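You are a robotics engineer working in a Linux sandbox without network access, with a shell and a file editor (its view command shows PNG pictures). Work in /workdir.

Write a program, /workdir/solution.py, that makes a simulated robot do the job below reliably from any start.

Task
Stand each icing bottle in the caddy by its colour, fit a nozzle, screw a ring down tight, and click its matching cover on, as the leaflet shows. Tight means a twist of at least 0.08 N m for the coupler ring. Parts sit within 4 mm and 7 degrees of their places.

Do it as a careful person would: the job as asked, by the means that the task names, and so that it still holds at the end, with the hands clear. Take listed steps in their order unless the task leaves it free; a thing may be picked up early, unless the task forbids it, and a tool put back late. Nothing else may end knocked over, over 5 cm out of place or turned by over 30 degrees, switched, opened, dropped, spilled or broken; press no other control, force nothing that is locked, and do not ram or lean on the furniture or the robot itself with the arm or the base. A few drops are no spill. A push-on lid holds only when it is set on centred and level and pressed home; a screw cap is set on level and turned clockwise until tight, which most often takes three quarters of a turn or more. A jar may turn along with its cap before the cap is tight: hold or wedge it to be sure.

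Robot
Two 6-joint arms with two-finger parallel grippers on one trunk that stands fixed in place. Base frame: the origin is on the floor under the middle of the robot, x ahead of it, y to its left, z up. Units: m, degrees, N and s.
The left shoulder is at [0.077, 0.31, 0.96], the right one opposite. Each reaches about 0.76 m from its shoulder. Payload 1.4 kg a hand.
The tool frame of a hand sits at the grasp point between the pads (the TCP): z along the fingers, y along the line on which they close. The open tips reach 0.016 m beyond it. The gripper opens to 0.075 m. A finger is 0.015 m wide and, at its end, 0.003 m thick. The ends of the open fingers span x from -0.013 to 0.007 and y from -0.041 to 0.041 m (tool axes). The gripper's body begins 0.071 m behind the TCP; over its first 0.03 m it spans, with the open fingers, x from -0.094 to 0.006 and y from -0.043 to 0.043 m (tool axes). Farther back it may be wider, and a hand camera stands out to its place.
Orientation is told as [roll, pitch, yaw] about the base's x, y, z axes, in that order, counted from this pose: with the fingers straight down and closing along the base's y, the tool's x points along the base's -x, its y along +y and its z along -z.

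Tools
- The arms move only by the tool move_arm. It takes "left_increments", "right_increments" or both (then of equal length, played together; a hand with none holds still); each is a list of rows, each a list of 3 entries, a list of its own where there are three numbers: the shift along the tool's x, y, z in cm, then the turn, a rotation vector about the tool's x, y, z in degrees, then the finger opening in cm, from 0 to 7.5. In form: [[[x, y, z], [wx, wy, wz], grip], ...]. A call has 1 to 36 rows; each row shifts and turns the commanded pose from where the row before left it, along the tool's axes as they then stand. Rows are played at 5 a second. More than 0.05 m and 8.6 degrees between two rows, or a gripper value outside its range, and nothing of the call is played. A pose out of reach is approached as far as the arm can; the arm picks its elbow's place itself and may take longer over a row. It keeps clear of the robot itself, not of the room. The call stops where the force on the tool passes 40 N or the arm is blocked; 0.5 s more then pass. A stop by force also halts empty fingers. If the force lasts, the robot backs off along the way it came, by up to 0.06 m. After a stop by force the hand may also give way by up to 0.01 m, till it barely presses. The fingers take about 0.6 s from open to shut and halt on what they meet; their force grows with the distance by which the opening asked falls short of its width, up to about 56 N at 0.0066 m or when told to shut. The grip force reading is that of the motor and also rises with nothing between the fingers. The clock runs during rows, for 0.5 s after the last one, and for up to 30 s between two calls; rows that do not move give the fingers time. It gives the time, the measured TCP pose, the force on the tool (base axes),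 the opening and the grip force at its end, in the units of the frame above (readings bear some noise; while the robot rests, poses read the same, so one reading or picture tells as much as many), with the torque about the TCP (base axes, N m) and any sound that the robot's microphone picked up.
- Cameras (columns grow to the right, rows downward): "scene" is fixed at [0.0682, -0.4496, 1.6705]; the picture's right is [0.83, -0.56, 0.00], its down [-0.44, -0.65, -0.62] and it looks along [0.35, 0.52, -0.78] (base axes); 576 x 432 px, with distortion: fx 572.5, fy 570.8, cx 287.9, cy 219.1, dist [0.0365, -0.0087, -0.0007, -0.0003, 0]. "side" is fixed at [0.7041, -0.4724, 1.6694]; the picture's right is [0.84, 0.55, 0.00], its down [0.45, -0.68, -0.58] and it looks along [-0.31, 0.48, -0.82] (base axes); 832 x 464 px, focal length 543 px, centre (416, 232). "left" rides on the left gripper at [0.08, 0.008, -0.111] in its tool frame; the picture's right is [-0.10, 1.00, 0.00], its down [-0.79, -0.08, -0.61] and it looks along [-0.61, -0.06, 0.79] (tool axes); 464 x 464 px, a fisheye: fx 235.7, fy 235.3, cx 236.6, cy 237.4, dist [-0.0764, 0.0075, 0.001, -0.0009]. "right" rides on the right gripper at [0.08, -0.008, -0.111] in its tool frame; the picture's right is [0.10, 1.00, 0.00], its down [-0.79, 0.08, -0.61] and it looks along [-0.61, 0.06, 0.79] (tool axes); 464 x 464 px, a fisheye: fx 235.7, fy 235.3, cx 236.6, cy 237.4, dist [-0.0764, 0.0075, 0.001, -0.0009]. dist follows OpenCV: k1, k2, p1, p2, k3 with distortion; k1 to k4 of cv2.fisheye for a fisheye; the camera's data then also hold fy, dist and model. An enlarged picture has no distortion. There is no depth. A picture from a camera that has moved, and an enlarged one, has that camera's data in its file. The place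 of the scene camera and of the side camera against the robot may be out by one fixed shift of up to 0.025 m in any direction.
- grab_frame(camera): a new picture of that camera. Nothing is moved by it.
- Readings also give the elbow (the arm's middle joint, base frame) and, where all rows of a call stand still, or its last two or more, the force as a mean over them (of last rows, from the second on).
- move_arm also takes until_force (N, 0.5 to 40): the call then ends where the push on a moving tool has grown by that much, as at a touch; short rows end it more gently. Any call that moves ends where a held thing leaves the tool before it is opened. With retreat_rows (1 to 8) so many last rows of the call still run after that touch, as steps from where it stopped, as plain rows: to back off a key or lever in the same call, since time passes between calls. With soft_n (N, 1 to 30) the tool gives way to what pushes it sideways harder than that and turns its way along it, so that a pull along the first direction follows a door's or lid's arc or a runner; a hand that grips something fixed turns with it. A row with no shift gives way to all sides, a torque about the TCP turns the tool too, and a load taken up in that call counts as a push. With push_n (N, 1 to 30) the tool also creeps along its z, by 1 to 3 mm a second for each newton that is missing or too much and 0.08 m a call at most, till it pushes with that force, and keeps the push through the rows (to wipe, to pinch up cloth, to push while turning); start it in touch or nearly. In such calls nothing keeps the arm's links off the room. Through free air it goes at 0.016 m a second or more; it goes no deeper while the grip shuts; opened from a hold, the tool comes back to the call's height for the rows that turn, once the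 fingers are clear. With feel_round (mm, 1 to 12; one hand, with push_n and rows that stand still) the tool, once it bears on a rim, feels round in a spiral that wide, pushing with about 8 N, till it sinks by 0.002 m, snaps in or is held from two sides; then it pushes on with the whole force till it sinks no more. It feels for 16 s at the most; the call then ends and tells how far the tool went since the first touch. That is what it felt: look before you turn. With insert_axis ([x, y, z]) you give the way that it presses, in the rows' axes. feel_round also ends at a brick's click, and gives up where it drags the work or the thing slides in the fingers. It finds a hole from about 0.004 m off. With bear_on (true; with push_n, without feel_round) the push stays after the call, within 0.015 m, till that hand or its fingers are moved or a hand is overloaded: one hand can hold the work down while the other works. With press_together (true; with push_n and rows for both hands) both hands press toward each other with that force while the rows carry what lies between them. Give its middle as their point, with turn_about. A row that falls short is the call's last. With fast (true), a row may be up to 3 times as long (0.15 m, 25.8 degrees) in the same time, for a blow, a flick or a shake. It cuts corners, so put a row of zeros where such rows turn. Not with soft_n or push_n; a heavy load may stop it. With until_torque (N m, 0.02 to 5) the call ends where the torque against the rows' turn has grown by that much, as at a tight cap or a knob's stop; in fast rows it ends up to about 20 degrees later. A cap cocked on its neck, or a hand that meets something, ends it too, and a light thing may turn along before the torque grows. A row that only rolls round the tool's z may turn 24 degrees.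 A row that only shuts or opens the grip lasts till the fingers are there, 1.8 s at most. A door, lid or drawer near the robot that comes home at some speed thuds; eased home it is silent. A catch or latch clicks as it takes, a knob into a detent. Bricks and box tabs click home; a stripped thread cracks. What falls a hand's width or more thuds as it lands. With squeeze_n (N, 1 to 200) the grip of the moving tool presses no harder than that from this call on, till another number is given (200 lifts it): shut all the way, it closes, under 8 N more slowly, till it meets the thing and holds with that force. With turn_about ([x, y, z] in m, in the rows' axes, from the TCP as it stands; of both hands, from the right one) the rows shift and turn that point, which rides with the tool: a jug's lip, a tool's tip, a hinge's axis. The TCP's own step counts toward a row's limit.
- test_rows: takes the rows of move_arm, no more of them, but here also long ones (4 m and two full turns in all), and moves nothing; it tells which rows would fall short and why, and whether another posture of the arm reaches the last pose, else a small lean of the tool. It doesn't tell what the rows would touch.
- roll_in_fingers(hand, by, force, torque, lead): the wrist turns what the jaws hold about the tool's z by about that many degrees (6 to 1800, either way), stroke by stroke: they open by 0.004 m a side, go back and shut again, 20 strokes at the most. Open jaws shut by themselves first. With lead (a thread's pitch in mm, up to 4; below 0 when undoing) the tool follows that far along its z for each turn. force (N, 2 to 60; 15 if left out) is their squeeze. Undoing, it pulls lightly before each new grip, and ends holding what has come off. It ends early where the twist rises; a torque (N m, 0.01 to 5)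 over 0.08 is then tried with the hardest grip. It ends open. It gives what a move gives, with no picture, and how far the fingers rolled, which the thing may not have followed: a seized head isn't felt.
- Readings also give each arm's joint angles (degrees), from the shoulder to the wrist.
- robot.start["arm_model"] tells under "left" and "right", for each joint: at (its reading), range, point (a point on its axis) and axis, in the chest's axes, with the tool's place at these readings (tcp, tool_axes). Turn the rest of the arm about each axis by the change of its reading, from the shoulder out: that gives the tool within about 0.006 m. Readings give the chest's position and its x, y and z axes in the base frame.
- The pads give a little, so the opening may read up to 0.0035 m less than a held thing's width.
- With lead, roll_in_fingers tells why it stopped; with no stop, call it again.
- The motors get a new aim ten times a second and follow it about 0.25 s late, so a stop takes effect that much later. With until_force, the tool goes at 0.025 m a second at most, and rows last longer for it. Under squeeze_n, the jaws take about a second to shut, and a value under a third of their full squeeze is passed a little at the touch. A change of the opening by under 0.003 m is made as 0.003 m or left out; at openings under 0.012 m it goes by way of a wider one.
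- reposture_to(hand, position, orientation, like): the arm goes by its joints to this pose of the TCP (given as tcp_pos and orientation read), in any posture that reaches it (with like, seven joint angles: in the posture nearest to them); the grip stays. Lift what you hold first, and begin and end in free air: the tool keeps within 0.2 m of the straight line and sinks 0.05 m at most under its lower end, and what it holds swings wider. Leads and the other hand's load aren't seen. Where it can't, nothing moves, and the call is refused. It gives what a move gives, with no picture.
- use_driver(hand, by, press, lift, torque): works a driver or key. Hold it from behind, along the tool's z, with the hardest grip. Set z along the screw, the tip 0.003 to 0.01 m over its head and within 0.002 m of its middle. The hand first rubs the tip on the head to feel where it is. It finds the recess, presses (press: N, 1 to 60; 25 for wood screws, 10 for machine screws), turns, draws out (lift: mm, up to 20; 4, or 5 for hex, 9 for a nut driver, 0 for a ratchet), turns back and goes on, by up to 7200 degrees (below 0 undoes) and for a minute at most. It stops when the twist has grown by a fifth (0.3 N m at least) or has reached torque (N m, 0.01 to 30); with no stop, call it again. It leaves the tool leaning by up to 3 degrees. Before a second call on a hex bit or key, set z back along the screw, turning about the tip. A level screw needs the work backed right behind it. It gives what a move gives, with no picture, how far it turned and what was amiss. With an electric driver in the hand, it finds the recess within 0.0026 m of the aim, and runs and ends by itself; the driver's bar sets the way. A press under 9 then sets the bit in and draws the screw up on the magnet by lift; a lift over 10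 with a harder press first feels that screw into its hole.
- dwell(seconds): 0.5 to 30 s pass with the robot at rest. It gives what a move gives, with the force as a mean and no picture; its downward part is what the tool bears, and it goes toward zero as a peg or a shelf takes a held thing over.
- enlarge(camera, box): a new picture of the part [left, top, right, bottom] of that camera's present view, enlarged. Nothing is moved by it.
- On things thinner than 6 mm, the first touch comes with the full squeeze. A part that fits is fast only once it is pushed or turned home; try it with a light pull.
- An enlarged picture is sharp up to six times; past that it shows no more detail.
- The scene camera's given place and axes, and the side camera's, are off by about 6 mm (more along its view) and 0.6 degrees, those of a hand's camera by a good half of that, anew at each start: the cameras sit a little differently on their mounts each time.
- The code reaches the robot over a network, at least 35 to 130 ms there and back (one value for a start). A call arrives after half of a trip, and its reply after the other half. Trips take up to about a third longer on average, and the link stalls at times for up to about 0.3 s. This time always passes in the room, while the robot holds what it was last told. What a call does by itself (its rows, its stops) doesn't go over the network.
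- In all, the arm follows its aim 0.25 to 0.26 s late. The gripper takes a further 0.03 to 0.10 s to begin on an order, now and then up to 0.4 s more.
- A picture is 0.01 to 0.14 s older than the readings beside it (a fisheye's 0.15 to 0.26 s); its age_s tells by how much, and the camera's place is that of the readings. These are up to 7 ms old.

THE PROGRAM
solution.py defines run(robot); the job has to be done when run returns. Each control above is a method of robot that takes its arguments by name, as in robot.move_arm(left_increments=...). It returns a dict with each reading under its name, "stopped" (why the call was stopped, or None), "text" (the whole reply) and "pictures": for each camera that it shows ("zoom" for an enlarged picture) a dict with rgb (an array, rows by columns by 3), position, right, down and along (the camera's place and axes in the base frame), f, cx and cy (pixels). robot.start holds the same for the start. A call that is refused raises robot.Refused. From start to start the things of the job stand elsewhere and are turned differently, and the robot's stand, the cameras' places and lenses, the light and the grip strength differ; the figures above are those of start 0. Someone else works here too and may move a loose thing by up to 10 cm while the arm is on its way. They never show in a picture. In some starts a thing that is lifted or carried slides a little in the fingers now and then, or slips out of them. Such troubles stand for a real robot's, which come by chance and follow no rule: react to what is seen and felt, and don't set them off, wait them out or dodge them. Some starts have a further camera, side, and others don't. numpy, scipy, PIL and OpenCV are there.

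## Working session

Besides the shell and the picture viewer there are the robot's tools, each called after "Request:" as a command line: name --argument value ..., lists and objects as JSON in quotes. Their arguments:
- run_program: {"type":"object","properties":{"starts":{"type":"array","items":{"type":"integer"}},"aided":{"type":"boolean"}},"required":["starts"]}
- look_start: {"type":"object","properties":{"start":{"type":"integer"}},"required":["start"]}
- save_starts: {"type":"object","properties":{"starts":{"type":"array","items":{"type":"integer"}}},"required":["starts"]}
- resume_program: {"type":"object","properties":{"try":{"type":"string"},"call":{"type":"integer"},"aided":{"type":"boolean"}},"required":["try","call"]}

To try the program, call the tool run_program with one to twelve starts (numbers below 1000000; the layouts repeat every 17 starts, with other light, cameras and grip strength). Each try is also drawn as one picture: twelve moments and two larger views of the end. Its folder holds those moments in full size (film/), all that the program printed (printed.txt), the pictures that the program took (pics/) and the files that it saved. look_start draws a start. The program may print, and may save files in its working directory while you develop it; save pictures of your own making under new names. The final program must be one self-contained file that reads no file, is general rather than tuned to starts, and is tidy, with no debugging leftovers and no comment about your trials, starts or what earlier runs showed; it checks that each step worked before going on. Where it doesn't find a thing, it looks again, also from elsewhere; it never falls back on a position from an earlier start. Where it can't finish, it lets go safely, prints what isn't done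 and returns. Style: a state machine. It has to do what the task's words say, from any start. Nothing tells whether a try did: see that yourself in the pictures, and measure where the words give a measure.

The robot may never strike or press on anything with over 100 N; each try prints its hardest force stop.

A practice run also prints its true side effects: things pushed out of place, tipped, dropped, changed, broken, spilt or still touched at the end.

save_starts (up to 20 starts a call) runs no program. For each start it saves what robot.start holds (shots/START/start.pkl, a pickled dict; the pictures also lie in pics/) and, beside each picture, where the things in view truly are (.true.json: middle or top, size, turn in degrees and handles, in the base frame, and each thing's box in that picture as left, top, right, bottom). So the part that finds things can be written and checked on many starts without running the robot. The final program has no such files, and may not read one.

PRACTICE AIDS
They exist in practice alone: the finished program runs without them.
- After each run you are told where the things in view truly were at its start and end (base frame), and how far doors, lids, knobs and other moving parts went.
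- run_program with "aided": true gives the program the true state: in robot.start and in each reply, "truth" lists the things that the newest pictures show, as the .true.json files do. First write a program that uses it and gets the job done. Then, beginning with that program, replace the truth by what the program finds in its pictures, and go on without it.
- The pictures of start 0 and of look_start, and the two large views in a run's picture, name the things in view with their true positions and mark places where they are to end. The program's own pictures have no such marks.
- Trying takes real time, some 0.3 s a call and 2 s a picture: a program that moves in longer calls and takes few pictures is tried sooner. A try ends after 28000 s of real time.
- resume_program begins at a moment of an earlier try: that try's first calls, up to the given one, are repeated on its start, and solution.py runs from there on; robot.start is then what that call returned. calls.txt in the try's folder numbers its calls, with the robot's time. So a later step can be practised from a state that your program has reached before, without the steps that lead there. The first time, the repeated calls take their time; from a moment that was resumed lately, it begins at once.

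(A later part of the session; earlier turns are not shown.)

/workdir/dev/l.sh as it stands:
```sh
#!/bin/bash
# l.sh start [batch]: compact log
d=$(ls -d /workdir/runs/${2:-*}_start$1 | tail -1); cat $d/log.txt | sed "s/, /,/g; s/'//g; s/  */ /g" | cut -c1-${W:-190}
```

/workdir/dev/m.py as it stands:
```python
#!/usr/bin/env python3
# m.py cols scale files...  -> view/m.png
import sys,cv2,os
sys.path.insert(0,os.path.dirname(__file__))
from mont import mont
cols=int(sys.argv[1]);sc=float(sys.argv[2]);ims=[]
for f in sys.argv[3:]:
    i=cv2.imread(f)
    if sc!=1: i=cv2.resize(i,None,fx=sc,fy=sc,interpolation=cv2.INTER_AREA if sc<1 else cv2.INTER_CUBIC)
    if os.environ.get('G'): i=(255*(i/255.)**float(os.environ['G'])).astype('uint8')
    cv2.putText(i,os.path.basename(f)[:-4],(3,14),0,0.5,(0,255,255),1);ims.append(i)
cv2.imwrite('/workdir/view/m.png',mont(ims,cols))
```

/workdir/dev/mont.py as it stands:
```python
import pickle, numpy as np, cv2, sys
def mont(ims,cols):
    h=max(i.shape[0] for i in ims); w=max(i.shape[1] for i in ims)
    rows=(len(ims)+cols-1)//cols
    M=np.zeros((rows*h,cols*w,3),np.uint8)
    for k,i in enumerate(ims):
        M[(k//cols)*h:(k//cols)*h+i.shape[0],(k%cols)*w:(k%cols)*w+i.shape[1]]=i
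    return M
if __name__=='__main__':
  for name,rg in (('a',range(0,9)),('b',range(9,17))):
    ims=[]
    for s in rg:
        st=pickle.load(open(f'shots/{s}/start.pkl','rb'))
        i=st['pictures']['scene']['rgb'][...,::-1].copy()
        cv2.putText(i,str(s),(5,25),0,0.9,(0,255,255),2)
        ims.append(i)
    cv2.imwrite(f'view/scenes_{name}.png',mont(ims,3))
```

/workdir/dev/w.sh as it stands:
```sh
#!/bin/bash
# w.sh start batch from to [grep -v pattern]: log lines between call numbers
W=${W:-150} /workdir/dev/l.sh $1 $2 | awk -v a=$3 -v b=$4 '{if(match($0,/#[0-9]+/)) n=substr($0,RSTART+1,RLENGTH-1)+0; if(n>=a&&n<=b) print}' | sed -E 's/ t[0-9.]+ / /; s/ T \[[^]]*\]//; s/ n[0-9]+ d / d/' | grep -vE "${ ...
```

```bash
cd /workdir/dev; sed -i 's/guess=//g' fx.py; python3 fx.py
```

```text
0 1.4 pinch [617.9  -0.  866.2] d [-0.8 -0.6  1.5] [0.3 0.3 0.3] dq [ 0.2  0.  -0.6  0.8  0.6  0.1] tau [-0.  -0.8 -0.5 -0.2 -0.  -0. ] bottle lean [ 0.9  1.4 57.3] 0.86
6 9.6 pinch [623.2   0.  866.1] d [-0.1 -0.6  3.4] [0.2 0.4 0.3] dq [ 0.2  0.2 -1.4  1.6  0.5  0.2] tau [-0.  -5.8 -3.7 -1.3 -0.  -0. ] bottle lean [ 4.5  3.1 57. ] 0.84
12 13.7 pinch [624.7  -0.  865.7] d [ 1.9 -0.2  6.3] [ 0.2 -0.3  0.3] dq [ 0.1 -0.  -1.2  1.   0.4  0.2] tau [-0.  -8.3 -5.3 -1.9 -0.   0. ] bottle lean [ 5.5  3.2 56.9] 0.84
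18 20.0 pinch [628.3  -0.  864.7] d [ 3.7 -0.7  9. ] [ 0.1 -0.9  0.3] dq [ 0.2 -0.2 -1.1  0.4  0.4  0.2] tau [ -0.  -12.1  -7.8  -2.8  -0.    0. ] bottle lean [ 8.6  4.9 56.4] 0.84
22 23.7 pinch [629.6  -0.  864.5] d [ 5.8 -1.6 12.6] [ 0.2 -1.6  0.2] dq [ 0.3 -0.5 -1.  -0.1  0.4  0.3] tau [ -0.  -14.3  -9.2  -3.3  -0.    0. ] bottle lean [ 9.4  4.7 56.3] 0.84
26 24.9 pinch [630.   -0.  864.4] d [ 7.  -1.8 18.4] [ 0.1 -2.3  0.2] dq [ 0.2 -1.2 -0.7 -0.3  0.3  0.3] tau [ -0.  -15.   -9.6  -3.4  -0.    0. ] bottle lean [ 9.4  4.6 56.3] 0.84
30 28.4 pinch [630.7  -0.  864.3] d [ 7.8 -1.6 20.2] [ 0.  -2.4  0.2] dq [ 0.2 -1.2 -1.1 -0.1  0.3  0.3] tau [ -0.  -17.1 -10.9  -3.9  -0.    0. ] bottle lean [10.   4.8 56.2] 0.87
34 32.2 pinch [633.6  -0.  863.9] d [ 8.1 -2.1 21.5] [ 0.  -2.7  0.2] dq [ 0.3 -1.5 -0.5 -0.7  0.3  0.3] tau [ -0.  -19.5 -12.4  -4.5  -0.   -0. ] bottle lean [12.4  6.  55.6] 0.87
30 26.8 pinch [634.   0. 864.] d [ 7.8 -2.2 19.6] [ 0.  -2.5  0.1] dq [ 0.3 -1.3 -0.7 -0.6  0.3  0.3] tau [ -0.  -16.2 -10.4  -3.7  -0.    0. ] bottle lean [13.1  6.4 55.4] 0.86
26 22.4 pinch [634.2   0.  864.1] d [ 6.9 -1.8 16.8] [ 0.1 -2.2  0.2] dq [ 0.2 -1.1 -0.6 -0.6  0.3  0.3] tau [ -0.  -13.6  -8.7  -3.1  -0.   -0. ] bottle lean [13.5  6.8 55.3] 0.86
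22 19.9 pinch [633.1   0.  864.1] d [ 5.3 -1.7 11.4] [ 0.1 -1.7  0.2] dq [ 0.2 -0.7 -0.4 -0.6  0.3  0.2] tau [ -0.  -12.1  -7.8  -2.8  -0.    0. ] bottle lean [12.2  5.9 55.7] 0.86
18 16.5 pinch [631.2  -0.  864.3] d [ 3.4 -1.9  8. ] [ 0.1 -1.2  0.2] dq [ 0.3 -0.6 -0.  -0.6  0.5  0.3] tau [ -0.  -10.   -6.5  -2.4  -0.   -0. ] bottle lean [10.9  5.5 56. ] 0.87
12 11.1 pinch [626.6   0.  864.2] d [ 2.1 -1.5  5.7] [ 0.2 -0.8  0.2] dq [ 0.2 -0.5 -0.  -0.3  0.4  0.2] tau [-0.  -6.7 -4.3 -1.6 -0.   0. ] bottle lean [ 7.2  3.2 56.8] 0.86
6 5.0 pinch [623.1  -0.  864. ] d [ 0.3 -0.8  3.1] [ 0.3 -0.4  0.3] dq [ 0.2 -0.5  0.4 -0.3  0.6  0.2] tau [-0.  -3.  -1.9 -0.7 -0.   0. ] bottle lean [ 3.   1.9 57.2] 0.83
0 0.3 pinch [620.2  -0.  863.9] d [-1.  -1.1  0.8] [0.3 0.3 0.3] dq [ 0.2 -0.  -0.3  0.6  0.6  0.2] tau [-0.  -0.2 -0.1 -0.  -0.   0. ] bottle lean [ 0.6  0.5 57.3] 0.81
[ 0.  12.5  5.8  1.1  0.  -0. ]
```

```bash
cd /workdir; dev/w.sh 116 022 765 796 'see' | W=260 cut -c1-200; grep -h '^#791' runs/022_start116/log.txt; echo; dev/w.sh 112 022 236 262 | cut -c1-170
```

```text
#767 l n1 [510.0,-7.5,839.2] F [-9.6,7.2,-1.6] o 39.8 0.0 lag [2.7,-1.2,2.4]
#768 l n1 [508.5,-8.2,839.2] F [-2.4,2.8,-0.3] o 39.8 0.1 lag [1.2,-1.8,2.4]
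#769 l n1 [507.1,-6.2,836.1] F [5.7,-5.6,1.6] o 39.8 0.0 lag [-0.2,0.1,-0.5]
#770 l n2 {squeeze_n: 28} [507.1,-5.8,835.6] F [0.9,-0.4,0.9] o 28.5 25.8 lag [0.0,0.4,-0.7]
#771 l n4 [506.7,-5.7,831.4] F [-5.6,4.5,13.6] o 28.5 25.7 lag [8.8,-2.1,13.0]
#772 l n15 [501.6,-3.9,823.3] F [-7.0,3.0,5.8] o 28.5 26.4 lag [0.9,-5.1,6.1]
#773 l n3 [507.8,-9.5,835.3] F [-3.9,2.2,-0.7] o 28.5 26.0 lag [0.2,-3.0,0.3]
#774 l n2 [507.2,-8.5,834.9] F [-1.9,2.0,-0.5] o 40.5 0.1 lag [-0.3,-2.0,-0.0]
#775 l n15 [504.0,-4.6,833.4] F [5.5,-4.4,1.6] o 40.5 0.0 lag [-3.0,1.5,-2.2]
#776 l n1 [508.9,-7.4,836.7] F [-4.1,2.6,-1.2] o 40.5 0.1 lag [1.7,-1.0,0.7]
#777 l n1 [507.7,-7.1,835.1] F [-7.7,6.1,-1.4] o 40.5 0.0 lag [0.6,-0.7,-0.9]
#778 l n2 {squeeze_n: 28} [507.4,-6.9,834.8] F [-0.8,0.9,0.1] o 27.8 26.5 lag [-0.0,-0.2,-0.7]
#779 l n4 [506.2,-6.5,831.1] F [-2.0,1.4,13.7] o 27.8 26.9 lag [8.2,-1.9,13.6]
#780 l n15 [503.2,-4.2,825.8] F [4.5,-2.4,10.2] o 27.8 26.3 lag [3.5,-5.4,9.3]
#781 l n3 [507.2,-7.9,833.9] F [-9.1,4.3,0.2] o 27.8 26.7 lag [0.7,-1.4,-0.4]
#782 l n2 [505.8,-8.0,835.5] F [-1.5,0.6,-0.9] o 39.8 0.0 lag [-0.6,-1.5,1.3]
#783 l n15 [505.9,-6.4,837.1] F [3.0,-1.9,1.8] o 39.8 0.1 lag [-1.2,-0.1,2.0]
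#786 l n1 [504.7,-0.7,828.5] F [7.4,-7.2,-1.6] o 39.8 0.1 lag [-3.1,2.6,-4.8]
#787 l n1 [511.8,-5.6,840.4] F [3.3,-3.1,0.4] o 39.8 0.1 lag [3.5,-2.1,6.2]
#788 l n1 [508.7,-3.9,833.4] F [5.4,-4.7,-1.2] o 39.8 0.7 lag [0.7,-0.5,-0.5]
#789 l n2 {squeeze_n: 28} [510.1,-5.9,831.3] F [6.8,-6.0,-2.2] o 28.6 25.5 lag [1.8,-2.1,-2.3]
#790 l n4 [510.0,-8.7,824.7] F [1.0,-2.8,13.8] o 28.3 26.1 lag [8.3,-4.8,10.3]
#791 l n15 [541.3,-29.4,867.4] F [-6.6,3.6,2.6] o 28.3 25.0 stopped in row 7 (left hand): the force on the tool passed its
PRINT screw: the left arm stopped: stopped in row 7 (left hand): the force on the tool passed its limit at 44 N (the readings are from after the stop)
== recover real1460 (ring,green) ring 
#792 l n1 [527.3,-19.0,855.5] F [-14.7,9.5,-2.8] o 28.3 26.2 [stops so far: 1,the hardest at 44 N] lag [-13.8,10.2,-10.6]
#793 l n2 [536.5,-25.7,859.7] F [-3.5,2.0,-2.5] o 43.3 0.1 [stops so far: 1,the hardest at 44 N] lag [-4.7,3.6,-7.1]
== choose real1466 (ring,green) ring 
== screw real1466 (ring,green) ring 
#794 l n26 [251.2,461.5,962.4] F [3.8,1.9,1.5] o 43.3 0.1 [stops so far: 1,the hardest at 44 N] lag [1.4,1.5,2.7]
#795 r n18 [500.5,-7.9,913.6] F [-3.1,-1.6,-1.2] o 44.5 0.0 [stops so far: 1,the hardest at 44 N] lag [-0.8,1.3,1.5]
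#791 t1041.6 l n15  [541.3, -29.4, 867.4] F [-6.6, 3.6, 2.6] T [0.09, -0.06, 0.07] o 28.3 25.0 stopped in row 7 (left hand): the force on the tool passed its limit at 44 N (the readings are from after the stop); the commanded pose is now the measured one ['stops so far: 1, the hardest at 44 N', 'stopped in row 7 (left hand): the force on the tool passed its limit at 44 N (the readings are from after the stop); the commanded pose is now the measured one'] lag [0.0, 0.0, 0.0]

 seel#236 caddy q0.72/0.73 sh0.48 d[0.1,1.4,1.5] 0.5 own [550.1,94.2,739.6] lean 0.3 ERR[12,-2,0] 
 seel#236 pink bottle q1.00 sh0.29 d[-0.5,0.1,0.8] 0.2 own [-100.5,0.6,8.3] lean 0.3 ERR[12,-1,0] 
 seel#236 yellow bottle q0.71/0.78 sh0.66 d[-1.6,0.2,3.0] 0.9 own [-32.5,0.3,9.2] lean 0.3 ERR[13,-1,1] 
 seer#237 leaflet q0.65/0.67 sh0.41 d[0.3,-0.0,-0.2] 0.5 own [638.7,192.3,743.0] lean 0.6 
 seer#237 caddy q0.76/0.73 sh0.63 d[-1.3,-1.6,0.4] 0.4 own [549.4,94.0,739.6] lean 0.4 ERR[12,-2,0] 
 seer#237 pink bottle q0.70/0.72 sh0.64 d[3.9,4.7,-2.5] 0.4 own [-100.5,0.6,8.3] lean 0.3 ERR[11,-2,0] 
 seer#237 yellow bottle q0.89 sh0.54 d[-2.4,-2.5,1.3] 0.3 own [-32.5,0.4,8.8] lean 0.1 ERR[12,-2,0] 
== choose real370 (bottle,yellow) yellow bottle 
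== fetch real372 (bottle,green) green bottle (left,tilt,24.0,yaw,10.1,2.15) 
#238 r n8 [248.9,-460.1,959.1] F [-2.9,4.5,-2.2] o 14.6 0.1 lag [-0.9,0.4,-1.1]
#239 l n14 [414.8,363.9,911.7] F [4.3,0.9,0.9] o 53.0 0.0 lag [-0.5,0.2,-0.9]
 seel#240 leaflet q0.93 sh0.68 d[2.9,-2.7,-3.6] 0.2 own [638.7,192.1,743.0] lean 0.6 
 seel#240 caddy q0.93 sh0.75 d[0.6,0.6,0.9] 0.3 own [549.5,94.2,739.6] lean 0.4 ERR[12,-2,0] 
 seel#240 pink bottle q0.81/0.84 sh0.69 d[3.5,-2.6,-2.8] 0.6 own [-100.4,0.5,8.3] lean 0.4 ERR[11,-2,0] 
 seel#240 yellow bottle q0.78/0.72 sh0.69 d[0.0,-0.3,0.2] 0.3 own [-32.3,0.4,8.1] lean 0.4 ERR[13,-2,0] 
 seel#240 green bottle q0.89 sh1.00 d[-0.3,-0.1,1.2] 0.3 own [439.5,367.7,740.2] lean 0.2 ERR[9,-1,0] 
 seel#240 blue bottle q0.87/0.87 sh1.00 d[-0.3,-0.3,0.6] 0.2 own [525.2,497.3,740.1] lean 0.2 ERR[8,-1,0] 
#241 l n5 [416.6,362.3,845.9] F [2.0,0.7,1.4] o 53.0 0.2 lag [1.3,-1.2,0.9]
 seel#242 green bottle q0.89 sh1.00 d[-0.3,-1.1,0.2] 0.2 own [439.4,367.7,740.2] lean 0.2 ERR[9,-1,0] 
 seel#242 blue bottle q1.00 sh0.26 d[0.1,-0.5,0.3] 0.4 own [525.2,497.3,740.1] lean 0.2 ERR[8,-1,0] 
#243 l n2 [418.2,363.3,838.0] F [-0.3,-0.5,1.8] o 53.0 0.0 lag [-0.1,-0.8,-0.2]
#244 l n2 [420.1,364.8,830.5] F [-5.2,-2.8,-1.0] o 53.0 0.1 lag [-1.3,0.2,-0.4]
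#245 l n2 [424.8,365.2,824.0] F [-4.3,-1.6,-0.1] o 53.0 0.1 lag [0.2,-0.0,0.4]
#246 l n2 [427.8,365.8,816.8] F [-4.6,-0.7,1.5] o 53.0 0.0 lag [0.0,0.1,0.4]
#247 l n2 [431.2,365.5,809.9] F [0.5,0.8,1.6] o 53.0 0.1 lag [0.3,-0.8,0.7]
#248 l n2 [434.0,366.9,802.2] F [-4.7,-1.1,0.1] o 53.0 0.1 lag [-0.2,0.1,0.2]
#249 l n2 [436.6,366.9,794.6] F [-4.1,-0.6,1.1] o 53.0 0.1 lag [-0.7,-0.4,-0.2]
 seel#250 green bottle q0.83/0.82 sh1.00 d[0.6,0.7,-0.8] 0.4 own [439.4,367.7,740.2] lean 0.2 ERR[9,-1,0] 
#251 l n1 [439.0,367.3,793.1] F [-2.7,-1.2,1.7] o 53.0 0.0 lag [0.7,-0.3,0.6]
#252 l n1 [439.5,367.7,790.4] F [-0.9,0.2,2.7] o 53.0 0.0 lag [0.1,-0.2,0.2]
#253 l n2 {squeeze_n: 15} [441.4,368.6,790.1] F [2.6,1.1,-0.3] o 36.9 10.1 lag [1.9,0.8,-0.2]
#254 l n4 [441.7,368.2,808.5] F [-0.6,-0.3,-3.8] o 36.9 9.5 lag [0.4,-0.3,-3.6]
 seel#255 green bottle* q0.41/0.40 sh0.83 d[2.3,0.1,-1.6] 1.5 own [21.6,0.0,56.6] lean 0.4 MISSING
 seel#255 blue bottle q0.88 sh0.47 d[1.5,1.7,0.1] 0.5 own [525.1,497.3,740.2] lean 0.2 ERR[8,-1,0] 
PRINT fetch: the green bottle is not seen where it should be
== recover real391 (bottle,green) green bottle 
#256 l n1 [441.1,368.5,807.3] F [3.5,0.1,-0.9] o 36.9 9.9 lag [-0.7,0.4,-0.5]
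== carry real392 (bottle,green) green bottle 
#257 l n18 [554.2,60.7,911.3] F [-9.1,4.3,-3.5] o 36.9 10.2 lag [-0.6,-0.1,-0.8]
 seel#258 green bottle* q0.55/0.53 sh0.63 d[2.1,-0.7,4.3] 1.0 own [17.5,-0.1,53.2] lean 0.3 ERR[13,-1,24] 
 seel#258 leaflet q0.86/0.88 sh0.93 d[0.1,3.2,-2.4] 0.6 own [638.6,192.3,742.9] lean 0.7 
 seel#258 caddy q0.90 sh0.83 d[0.1,0.1,0.7] 0.4 own [549.6,94.1,739.6] lean 0.4 ERR[12,-2,0] 
 seel#258 pink bottle q0.89 sh0.68 d[-0.1,-0.2,0.2] 0.1 own [-100.4,0.5,8.3] lean 0.4 ERR[11,-2,0] 
 seel#258 yellow bottle q0.88/0.88 sh0.67 d[-1.3,0.1,1.5] 0.5 own [-32.6,0.2,8.1] lean 0.3 ERR[13,-1,0] 
#259 r n7 [250.0,-299.0,940.2] F [1.5,0.0,1.7] o 14.6 0.0 lag [0.1,-0.2,0.4]
== lower real400 (bottle,green) green bottle (left,tilt,24.3,yaw,-10.9,1.87) 
#260 l n8 [554.7,61.7,827.9] F [-0.7,-0.9,0.9] o 36.9 9.7 lag [1.5,0.0,1.2]
 seel#261 green bottle* q0.29/0.32 sh0.65 d[3.4,-0.8,-2.3] 1.1 own [17.5,-0.1,53.2] lean 0.3 MISSING
 seel#261 caddy q0.86/0.86 sh0.59 d[-0.9,1.2,1.1] 0.2 own [549.5,94.1,739.6] lean 0.4 ERR[12,-2,0] 
 seel#261 yellow bottle q0.87/0.90 sh0.66 d[-1.1,-0.2,1.2] 0.5 own [-32.5,0.2,8.1] lean 0.3 ERR[12,-1,0] 
 seel#261 nozzle q0.74/0.76 sh1.00 d[1.2,-3.5,-0.6] 0.7 own [589.8,-127.2,744.7] lean 0.1 ERR[14,-2,1] 
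 seer#262 caddy q0.72/0.71 sh0.78 d[-2.4,-2.2,-0.6] 0.5 own [549.4,94.3,739.5] lean 0.4 ERR[12,-2,0] 
 seer#262 pink bottle q0.76/0.77 sh0.38 d[5.0,6.8,-2.8] 0.8 own [-100.4,0.5,8.4] lean 0.4 ERR[11,-2,0] 
 seer#262 yellow bottle q0.70/0.73 sh0.64 d[3.4,4.4,-2.0] 0.8 own [-32.6,-0.1,8.4] lean 0.4 ERR[12,-1,0] 
 seer#262 green bottle* q0.46/0.50 sh0.69 d[8.3,8.8,-4.7] 2.1 own [17.6,-0.1,53.2] lean 0.3 HIDDEN
PRINT lower: the green bottle is not seen where it should be
== recover real406 (bottle,green) green bottle 
```

```bash
cd /workdir; python3 dev/m.py 3 0.9 runs/022_start112/dbg/{0250,0255,0258,0261,0262,0273}.jpg; dev/w.sh 112 022 262 312 'see' | cut -c1-170
```

```text
== recover real406 (bottle,green) green bottle 
#263 l n1 [554.9,60.7,826.2] F [-10.9,5.1,-0.5] o 36.9 9.9 lag [0.5,-0.2,-1.1]
== carry real408 (bottle,green) green bottle 
#264 r n6 [250.5,-459.5,961.0] F [-2.8,3.1,-2.6] o 14.6 0.1 lag [0.6,0.7,0.8]
#265 l n8 [554.3,62.8,911.9] F [-0.5,0.5,-1.2] o 36.9 9.9 lag [1.4,1.0,-0.2]
#267 r n7 [248.0,-299.6,940.8] F [3.3,-1.4,1.6] o 14.6 0.1 lag [-1.9,-0.8,0.9]
== lower real415 (bottle,green) green bottle (left,tilt,23.4,yaw,-40.9,1.87) 
#268 l n8 [558.5,57.0,831.8] F [1.8,-0.9,4.6] o 36.9 10.2 lag [4.3,-3.3,5.0]
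#271 l n2 [562.8,52.2,828.6] F [-7.9,0.7,4.3] o 36.9 9.3 lag [8.3,-7.9,4.6]
#272 l n2 [565.0,50.5,826.1] F [3.6,-4.4,7.3] o 36.9 9.6 lag [10.5,-9.5,4.9]
PRINT lower: the green bottle is held up 33 mm over its place
== recover real423 (bottle,green) green bottle 
#273 l n2 [567.0,47.4,825.8] F [9.7,-6.5,2.4] o 36.9 9.8 lag [2.0,-3.0,-0.4]
== carry real424 (bottle,green) green bottle 
#274 r n6 [247.7,-460.5,961.4] F [-2.8,2.2,-2.3] o 14.6 0.1 lag [-2.2,-0.2,1.2]
#275 l n5 [550.0,65.3,905.4] F [5.9,-3.7,-0.1] o 36.9 9.6 lag [-2.7,3.2,-6.0]
#277 r n7 [248.4,-298.5,938.8] F [2.1,-0.7,2.6] o 14.6 0.1 lag [-1.6,-0.1,-1.2]
== lower real432 (bottle,green) green bottle (left,tilt,23.6,yaw,-40.9,1.87) 
#278 l n8 [558.2,59.6,830.8] F [1.9,-0.9,3.9] o 36.9 9.2 lag [6.2,-3.0,3.8]
== recover real439 (bottle,green) green bottle 
#281 l n1 [559.9,57.8,831.1] F [7.6,-4.0,2.9] o 36.9 9.3 lag [1.4,-1.0,0.2]
== carry real440 (bottle,green) green bottle (SPOT,[460.0,60.0,740.0])
#282 r n6 [251.7,-461.2,960.3] F [-2.3,2.9,-2.3] o 14.6 0.1 lag [1.7,-1.2,0.2]
#283 l n8 [453.3,63.4,907.7] F [5.4,-3.2,-0.3] o 36.9 8.9 lag [-6.9,2.5,-3.7]
== lower real446 (bottle,green) green bottle (left,tilt,23.6,yaw,-31.0,2.0) (SPOT,[460.0,60.0,740.0])
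#285 l n10 [458.3,63.0,800.7] F [0.5,-0.4,2.3] o 36.9 8.9 lag [-2.3,3.0,1.4]
== recover real451 (bottle,green) green bottle (SPOT,[460.0,60.0,740.0])
#287 l n1 [457.9,63.1,799.8] F [-5.1,2.6,-0.1] o 36.9 9.6 lag [-0.4,0.2,-0.5]
== carry real453 (bottle,green) green bottle (SPOT,[460.0,60.0,740.0])
#288 l n7 [459.6,62.2,909.2] F [-7.5,4.4,-3.6] o 36.9 9.5 lag [-1.0,2.1,-2.8]
== lower real456 (bottle,green) green bottle (left,tilt,23.6,yaw,-31.0,2.0) (SPOT,[460.0,60.0,740.0])
#290 l n10 [460.3,61.6,800.1] F [-1.4,-0.3,0.6] o 36.9 9.4 lag [-0.5,1.7,0.7]
== recover real459 (bottle,green) green bottle (SPOT,[460.0,60.0,740.0])
#292 l n1 [460.5,62.1,800.0] F [0.2,-0.9,1.5] o 36.9 9.1 lag [-0.0,-0.0,0.2]
== carry real461 (bottle,green) green bottle (SPOT,[460.0,60.0,740.0])
#293 l n7 [460.0,60.1,909.4] F [6.6,-3.2,0.2] o 36.9 9.7 lag [-0.6,0.2,-2.7]
== lower real464 (bottle,green) green bottle (left,tilt,23.6,yaw,-31.0,2.0) (SPOT,[460.0,60.0,740.0])
#295 l n10 [462.6,59.1,800.5] F [0.6,0.4,2.4] o 36.9 9.3 lag [0.7,0.2,1.0]
== recover real468 (bottle,green) green bottle (SPOT,[460.0,60.0,740.0])
#297 l n1 [463.5,60.6,800.6] F [-2.8,0.8,0.5] o 36.9 9.8 lag [0.6,0.2,0.3]
== carry real470 (bottle,green) green bottle (SPOT,[460.0,60.0,740.0])
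#298 l n7 [460.4,61.4,910.1] F [5.3,-3.9,-1.1] o 36.9 9.0 lag [-0.1,1.9,-2.0]
== lower real473 (bottle,green) green bottle (left,tilt,23.6,yaw,-31.0,2.0) (SPOT,[460.0,60.0,740.0])
#300 l n10 [458.6,59.9,801.7] F [0.9,0.0,2.0] o 36.9 8.9 lag [-0.6,-0.4,2.2]
== recover real478 (bottle,green) green bottle (SPOT,[460.0,60.0,740.0])
#302 l n1 [458.9,60.8,801.5] F [-2.2,1.6,0.2] o 36.9 9.0 lag [-0.3,-0.6,0.0]
#303 l n2 [458.6,61.1,801.3] F [3.1,-1.3,0.6] o 51.8 0.0 lag [-0.6,-0.2,-0.3]
== choose real480 (bottle,green) green bottle (SPOT,[460.0,60.0,740.0])
== search real480 None 
#304 l n10 [381.4,105.6,922.0] F [3.9,-2.0,1.1] o 74.7 0.1 lag [0.6,-0.6,-0.1]
#306 l n14 [250.4,459.9,958.0] F [-1.1,-1.0,-2.5] o 74.7 0.0 lag [0.5,0.9,-2.1]
#307 r n13 [315.9,-114.9,926.7] F [-0.9,-1.3,0.5] o 74.7 0.0 lag [-2.0,-0.3,4.8]
#309 r n12 [249.2,-461.1,957.9] F [3.5,-3.0,0.4] o 74.7 0.0 lag [-0.8,-0.9,-2.2]
#310 l n13 [436.3,203.4,922.1] F [-3.1,0.6,0.2] o 74.7 0.1 lag [-1.8,-1.9,0.1]
#312 l n7 [259.9,173.8,922.6] F [3.4,-1.7,0.2] o 74.7 0.0 lag [0.7,-1.7,0.6][ WARN:0@0.021] global loadsave.cpp:275 findDecoder imread_('runs/022_start112/dbg/0273.jpg'): can't open/read file: check file path/integrity
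Traceback (most recent call last):
  File "/workdir/dev/m.py", line 9, in <module>
    if sc!=1: i=cv2.resize(i,None,fx=sc,fy=sc,interpolation=cv2.INTER_AREA if sc<1 else cv2.INTER_CUBIC)
                ~~~~~~~~~~^^^^^^^^^^^^^^^^^^^^^^^^^^^^^^^^^^^^^^^^^^^^^^^^^^^^^^^^^^^^^^^^^^^^^^^^^^^^^^
cv2.error: OpenCV(4.12.0) /io/opencv/modules/imgproc/src/resize.cpp:4208: error: (-215:Assertion failed) !ssize.empty() in function 'resize'
```

View /workdir/view/m.png

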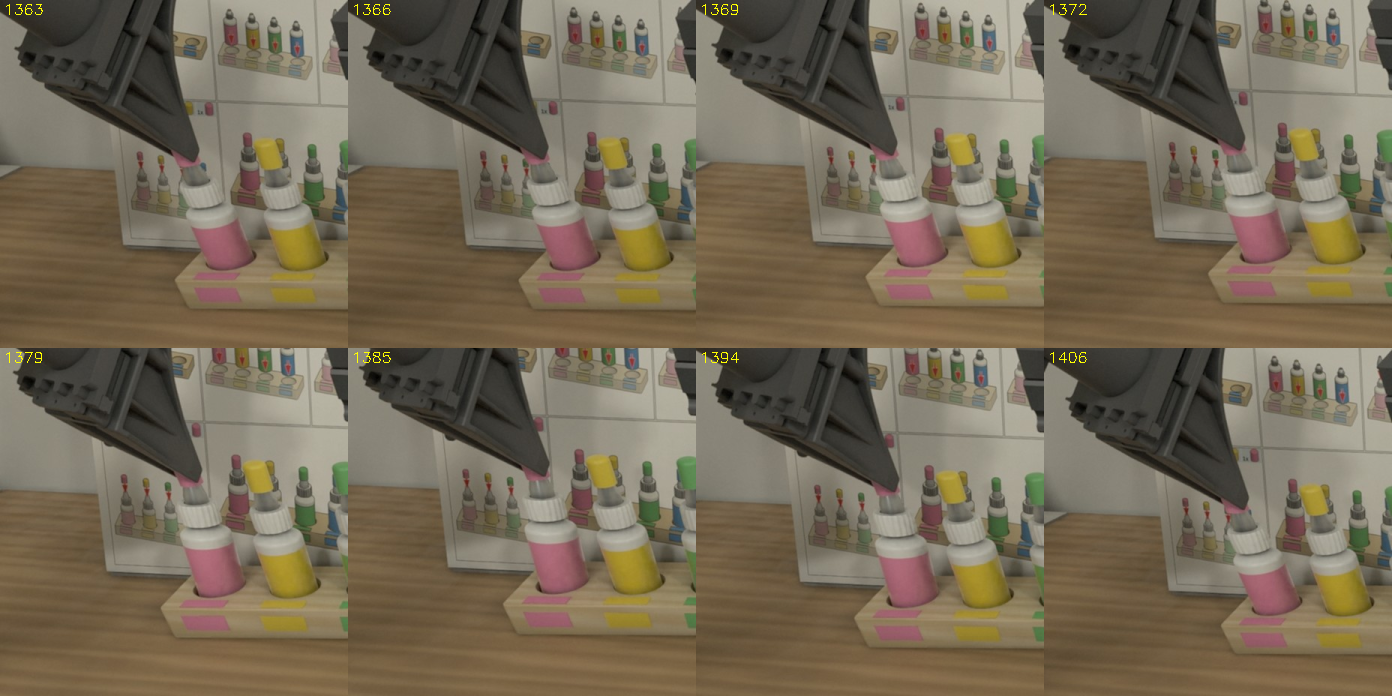

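```bash
cd /workdir; cat dev/m.py | head -12; sed -i '0,/^import/s//import os,sys\nsys.argv=sys.argv[:3]+[f for f in sys.argv[3:] if os.path.exists(f)]\nimport/' dev/m.py; python3 dev/m.py 3 0.9 runs/022_start112/dbg/{0250,0255,0258,0261,0262,0270}.jpg; grep -h 'green icing' runs/022_start112/printed.txt | head -2 | cut -c1-300
```

```text
#!/usr/bin/env python3
# m.py cols scale files...  -> view/m.png
import sys,cv2,os
sys.path.insert(0,os.path.dirname(__file__))
from mont import mont
cols=int(sys.argv[1]);sc=float(sys.argv[2]);ims=[]
for f in sys.argv[3:]:
    i=cv2.imread(f)
    if sc!=1: i=cv2.resize(i,None,fx=sc,fy=sc,interpolation=cv2.INTER_AREA if sc<1 else cv2.INTER_CUBIC)
    if os.environ.get('G'): i=(255*(i/255.)**float(os.environ['G'])).astype('uint8')
    cv2.putText(i,os.path.basename(f)[:-4],(3,14),0,0.5,(0,255,255),1);ims.append(i)
cv2.imwrite('/workdir/view/m.png',mont(ims,cols))
```

View /workdir/view/m.png

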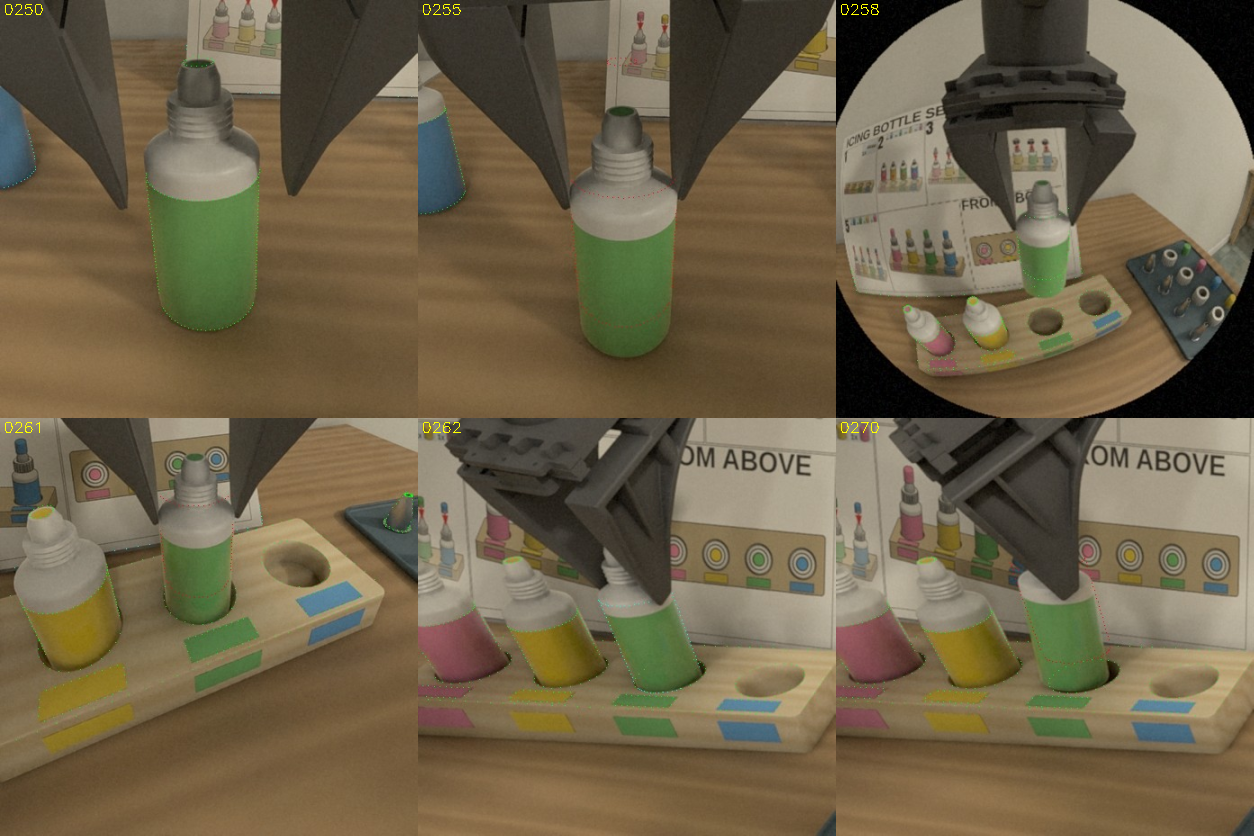

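```bash
cd /workdir; dev/w.sh 111 022 108 132 'leaflet|pink|yellow|blue' | cut -c1-150; dev/w.sh 111 022 618 628 'see' | cut -c1-150;  dev/w.sh 109 022 596 604 'see' | cut -c1-150; dev/w.sh 113 022 985 997 'see' | cut -c1-150; python3 dev/ins.py 022 | tail -15
```

```text
#108 l n2 [372.9,148.8,795.7] F [-0.8,0.4,2.1] o 53.0 0.1 lag [0.0,-0.5,-0.2]
 seel#109 caddy q0.83 sh0.25 d[0.6,0.6,0.2] 0.7 own [516.2,83.1,738.9] lean 0.5 ERR[-4,-2,-1] 
 seel#109 green bottle q0.75/0.75 sh1.00 d[0.3,-0.5,-1.0] 0.4 own [373.6,148.7,741.0] lean 0.4 ERR[-3,-1,1] 
#110 l n1 [373.0,148.6,793.4] F [-1.4,0.8,2.4] o 53.0 0.0 lag [-0.4,-0.4,-0.1]
#111 l n1 [373.7,148.8,790.3] F [-2.1,1.4,1.9] o 53.0 0.2 lag [-0.2,0.1,-0.8]
#112 l n2 {squeeze_n: 15} [375.3,148.6,790.0] F [-0.5,0.4,0.1] o 37.1 10.3 lag [1.4,-0.2,-0.6]
#113 l n4 [375.6,148.5,809.2] F [3.1,-1.8,-4.4] o 37.1 10.6 lag [0.4,-0.1,-2.8]
 seel#114 green bottle* q0.88/0.86 sh0.81 d[1.8,-0.9,-1.7] 0.3 own [13.6,0.1,59.0] lean 0.7 ERR[-2,-1,2] 
== carry real137 (bottle,green) green bottle 
#115 l n11 [518.7,51.8,913.7] F [-9.5,5.9,-3.5] o 37.1 10.7 lag [3.8,2.4,1.9]
 seel#116 green bottle* q0.96 sh0.80 d[1.3,-1.0,-1.6] 0.1 own [13.6,0.0,59.1] lean 0.2 ERR[5,-6,14] 
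 seel#116 caddy q0.40/0.87 sh0.80 d[2.8,-0.8,-2.4] 0.6 own [527.7,75.9,739.4] lean 0.4 ERR[8,-9,-1] 
#117 r n7 [249.7,-307.9,943.3] F [3.0,-0.2,1.7] o 14.4 0.1 lag [-0.2,1.8,3.3]
== lower real143 (bottle,green) green bottle (left,tilt,16.2,yaw,-28.8,1.95) 
#118 l n8 [525.5,45.4,831.0] F [2.9,-1.9,0.9] o 37.1 10.4 lag [-1.0,2.5,-0.4]
 seel#119 green bottle* q0.73/0.74 sh0.76 d[1.6,-1.0,-1.6] 0.2 own [13.6,0.0,59.1] lean 0.9 ERR[-4,-1,-1] 
 seel#119 caddy q0.20/0.21 sh0.59 d[-1.9,-0.1,-0.1] 0.4 own [527.8,76.1,739.6] lean 0.5 MISSING
 seel#119 nozzle q0.83/0.82 sh0.71 d[-0.6,-4.0,-3.8] 0.4 own [515.3,-139.7,744.0] lean 0.0 ERR[-4,-2,0] 
 seer#120 caddy q0.68/0.71 sh0.76 d[-10.1,6.2,-3.0] 0.4 own [528.4,77.2,739.7] lean 0.5 ERR[9,-8,0] 
 seer#120 green bottle* q0.34/0.28 sh0.70 d[-0.3,0.9,1.2] 0.9 own [13.6,0.0,59.1] lean 0.8 MISSING
#121 l n1 [526.1,45.4,827.0] F [11.3,-5.7,-1.0] o 37.1 10.5 lag [-0.8,0.7,-1.4]
#122 l n1 [526.1,45.0,825.7] F [1.9,-0.8,-1.3] o 37.1 9.6 lag [-0.9,0.3,0.3]
#123 l n1 [526.0,45.0,821.6] F [7.1,-4.1,-1.7] o 37.1 9.2 lag [-0.9,0.2,-0.6]
 seel#124 green bottle* q0.81/0.82 sh0.73 d[1.3,-0.8,-1.4] 0.1 own [13.5,0.0,59.2] lean 0.6 ERR[-2,-2,1] 
 seel#124 caddy q0.23/0.29 sh0.57 d[0.7,0.6,-1.3] 0.4 own [528.5,77.8,739.8] lean 0.5 MISSING
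 seer#125 caddy q0.68/0.68 sh0.72 d[-1.2,-0.9,0.6] 0.5 own [528.0,78.1,739.9] lean 0.4 ERR[8,-7,0] 
 seer#125 green bottle* q0.39/0.29 sh0.68 d[-0.1,4.0,1.9] 0.6 own [13.6,0.0,59.1] lean 0.7 MISSING
#126 l n1 [525.4,45.3,818.3] F [11.4,-6.6,0.4] o 37.1 10.3 lag [-0.7,-0.0,-1.1]
#127 l n1 [525.2,46.1,817.6] F [9.9,-5.1,3.0] o 37.1 10.5 lag [-1.0,0.9,1.4]
#128 l n1 [525.1,45.9,817.1] F [7.9,-4.9,5.4] o 37.1 10.1 lag [-1.1,0.7,3.9]
#129 l n1 [525.1,45.9,817.8] F [9.3,-4.3,1.0] o 37.1 10.4 lag [-0.1,0.0,0.7]
PRINT lower: the green bottle is held up 20 mm over its place
== recover real158 (bottle,green) green bottle 
#130 l n1 [525.7,44.9,818.1] F [9.3,-4.7,1.2] o 37.1 10.9 lag [0.6,-1.0,0.4]
== carry real159 (bottle,green) green bottle 
#131 r n6 [250.6,-462.8,960.8] F [-3.1,3.3,-2.6] o 14.4 0.0 lag [0.8,-3.0,0.9]
#132 l n5 [525.2,44.4,911.6] F [-4.4,1.9,-4.0] o 37.1 9.9 lag [-1.0,-0.8,-0.4]
#618 r n1 [523.1,115.4,858.2] F [0.5,0.5,1.8] o 28.5 12.8 lag [0.4,-0.2,0.3]
#619 r n1 [522.9,115.3,855.4] F [1.4,1.3,1.9] o 28.5 12.9 lag [0.2,-0.3,0.7]
#620 r n1 [522.7,115.4,851.0] F [0.9,0.9,2.5] o 28.5 12.6 lag [0.0,-0.1,-0.4]
#623 r n1 [521.7,115.9,847.7] F [-3.0,-1.8,1.2] o 28.5 13.2 lag [-0.9,0.4,-0.7]
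#624 r n1 [522.3,115.7,845.4] F [0.2,-0.2,1.1] o 28.5 13.4 lag [-0.3,0.1,-0.0]
#625 r n1 [522.7,115.7,842.7] F [-2.4,-2.0,1.8] o 28.5 12.9 lag [0.1,0.2,0.3]
#626 r n1 [524.4,117.3,843.0] F [3.6,3.1,5.1] o 28.5 12.8 lag [1.8,1.7,3.6]
#627 r n1 [525.8,119.4,844.0] F [7.3,6.7,2.4] o 28.5 12.6 lag [1.3,2.1,1.0]
PRINT lower: the ring is held up 4 mm over its place
== recover real1012 (ring,yellow) ring 
#628 r n1 [526.6,120.5,844.3] F [-6.2,-7.1,0.9] o 28.5 12.9 lag [0.8,1.0,0.3]
== carry real1014 (ring,yellow) ring 
#596 r n1 [477.0,82.8,849.1] F [-5.6,-3.5,0.5] o 28.1 10.6 lag [0.1,-1.1,-0.5]
#599 r n1 [477.5,84.3,846.2] F [-9.6,-7.9,0.2] o 28.1 10.7 lag [0.6,0.3,-0.3]
#600 r n1 [477.1,83.9,845.0] F [0.6,0.6,2.5] o 28.1 10.9 lag [0.3,-0.0,1.5]
#601 r n1 [477.4,83.6,842.2] F [0.5,1.0,2.7] o 28.1 10.7 lag [0.4,-0.4,1.7]
#602 r n1 [478.2,84.9,841.5] F [-0.9,-0.7,5.2] o 28.1 10.9 lag [1.2,0.9,4.0]
#603 r n1 [479.9,86.7,842.6] F [-9.3,-8.9,-0.3] o 28.1 10.6 lag [1.8,1.8,1.1]
PRINT lower: the ring is held up 4 mm over its place
== recover real979 (ring,yellow) ring 
#604 r n1 [481.9,88.2,843.3] F [-8.5,-7.9,-1.0] o 28.1 10.8 lag [2.0,1.5,0.7]
== carry real981 (ring,yellow) ring 
#985 l n16 [512.8,3.8,824.3] F [-4.2,2.3,12.9] o 28.1 27.6 lag [8.3,-6.7,12.1]
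#986 l n3 [512.7,2.2,828.2] F [-10.3,5.5,0.3] o 28.1 27.2 lag [0.8,-0.8,-1.4]
#987 l n2 [512.8,2.5,828.5] F [-1.4,0.8,-1.2] o 40.0 0.0 lag [0.9,-0.5,-1.1]
#988 l n15 [511.6,1.3,832.4] F [1.6,-0.6,1.2] o 40.0 0.1 lag [0.1,-1.5,1.4]
#989 l n1 [512.0,2.6,831.1] F [-3.9,3.4,-0.4] o 40.0 0.1 lag [0.4,-0.1,0.2]
#990 l n2 {squeeze_n: 200} [512.2,3.2,830.9] F [-3.6,1.7,0.2] o 27.8 57.2 lag [0.4,0.5,-0.1]
#991 l n6 [508.7,4.3,823.3] F [-1.6,0.9,25.9] o 27.8 58.1 lag [13.4,-3.7,21.2]
#992 l n16 {until_torque: 0.12} [513.7,2.2,828.7] F [5.9,-2.2,9.0] o 27.8 57.7 stopped in row 14 (left hand): the torque 
#993 l n2 [514.3,1.7,830.6] F [4.6,-1.6,1.6] o 27.8 57.8 lag [2.7,-0.7,-1.6]
#994 l n2 [514.2,1.8,830.5] F [1.0,0.4,-0.2] o 40.0 0.0 lag [2.7,-0.6,-1.7]
#995 l n13 [509.7,5.0,823.3] F [2.2,-1.5,-2.9] o 40.0 0.0 lag [-1.7,2.5,-6.9]
PRINT screw: a pose is out of the left arms reach
== recover real2074 (ring,blue) ring 
#99 bott ye l t17 o36.7 rad +2 lat +1 z +1 own .99.00 spot .98.94 
#144 bott gr r t16 o36.9 rad -1 lat -1 z +1 own .98.98 spot .69.65 
#187 bott bl l t32 o36.7 rad -1 lat -2 z +1 own .82.83 spot .84.90 
#232 nozz pi r t38 o16.3 rad +1 lat -1 z -1 own .60.64 spot .43.39 
#276 nozz ye r t30 o16.3 rad +0 lat +0 z +0 own .64.44 spot .53.43 
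#321 nozz gr r t23 o16.3 rad +1 lat -1 z -2 own .65.72 spot .57.32 
#365 nozz bl l t36 o16.5 rad +0 lat +0 z +0 own .66.68 spot .41.63 
#406 ring pi r t37 o28.6 rad +1 lat -1 z -1 own .82.78.93 spot .78.84.54 
#564 ring ye r t31 o28.1 rad +1 lat -1 z +0 own .88.82.90 spot .90.70.73 
#714 ring gr r t24 o28.5 rad +0 lat +0 z -2 own .75.75.95 spot .79.70.53h 
#903 ring bl l t37 o28.3 rad +1 lat +1 z -1 own .84.90.95 spot .65.79.81 
#1058 cove pi r t37 o16.2 rad +0 lat +0 z -1 own .73.72 spot .94.44 
#1103 cove ye r t32 o16.1 rad +0 lat -1 z -1 own .79.80 spot .72.68 
#1225 cove gr r t25 o16.2 rad +1 lat -1 z -1 own .62.62 spot .96.96 
#1277 cove bl r t16 o16.1  own .82.80 spot .82.78 
```

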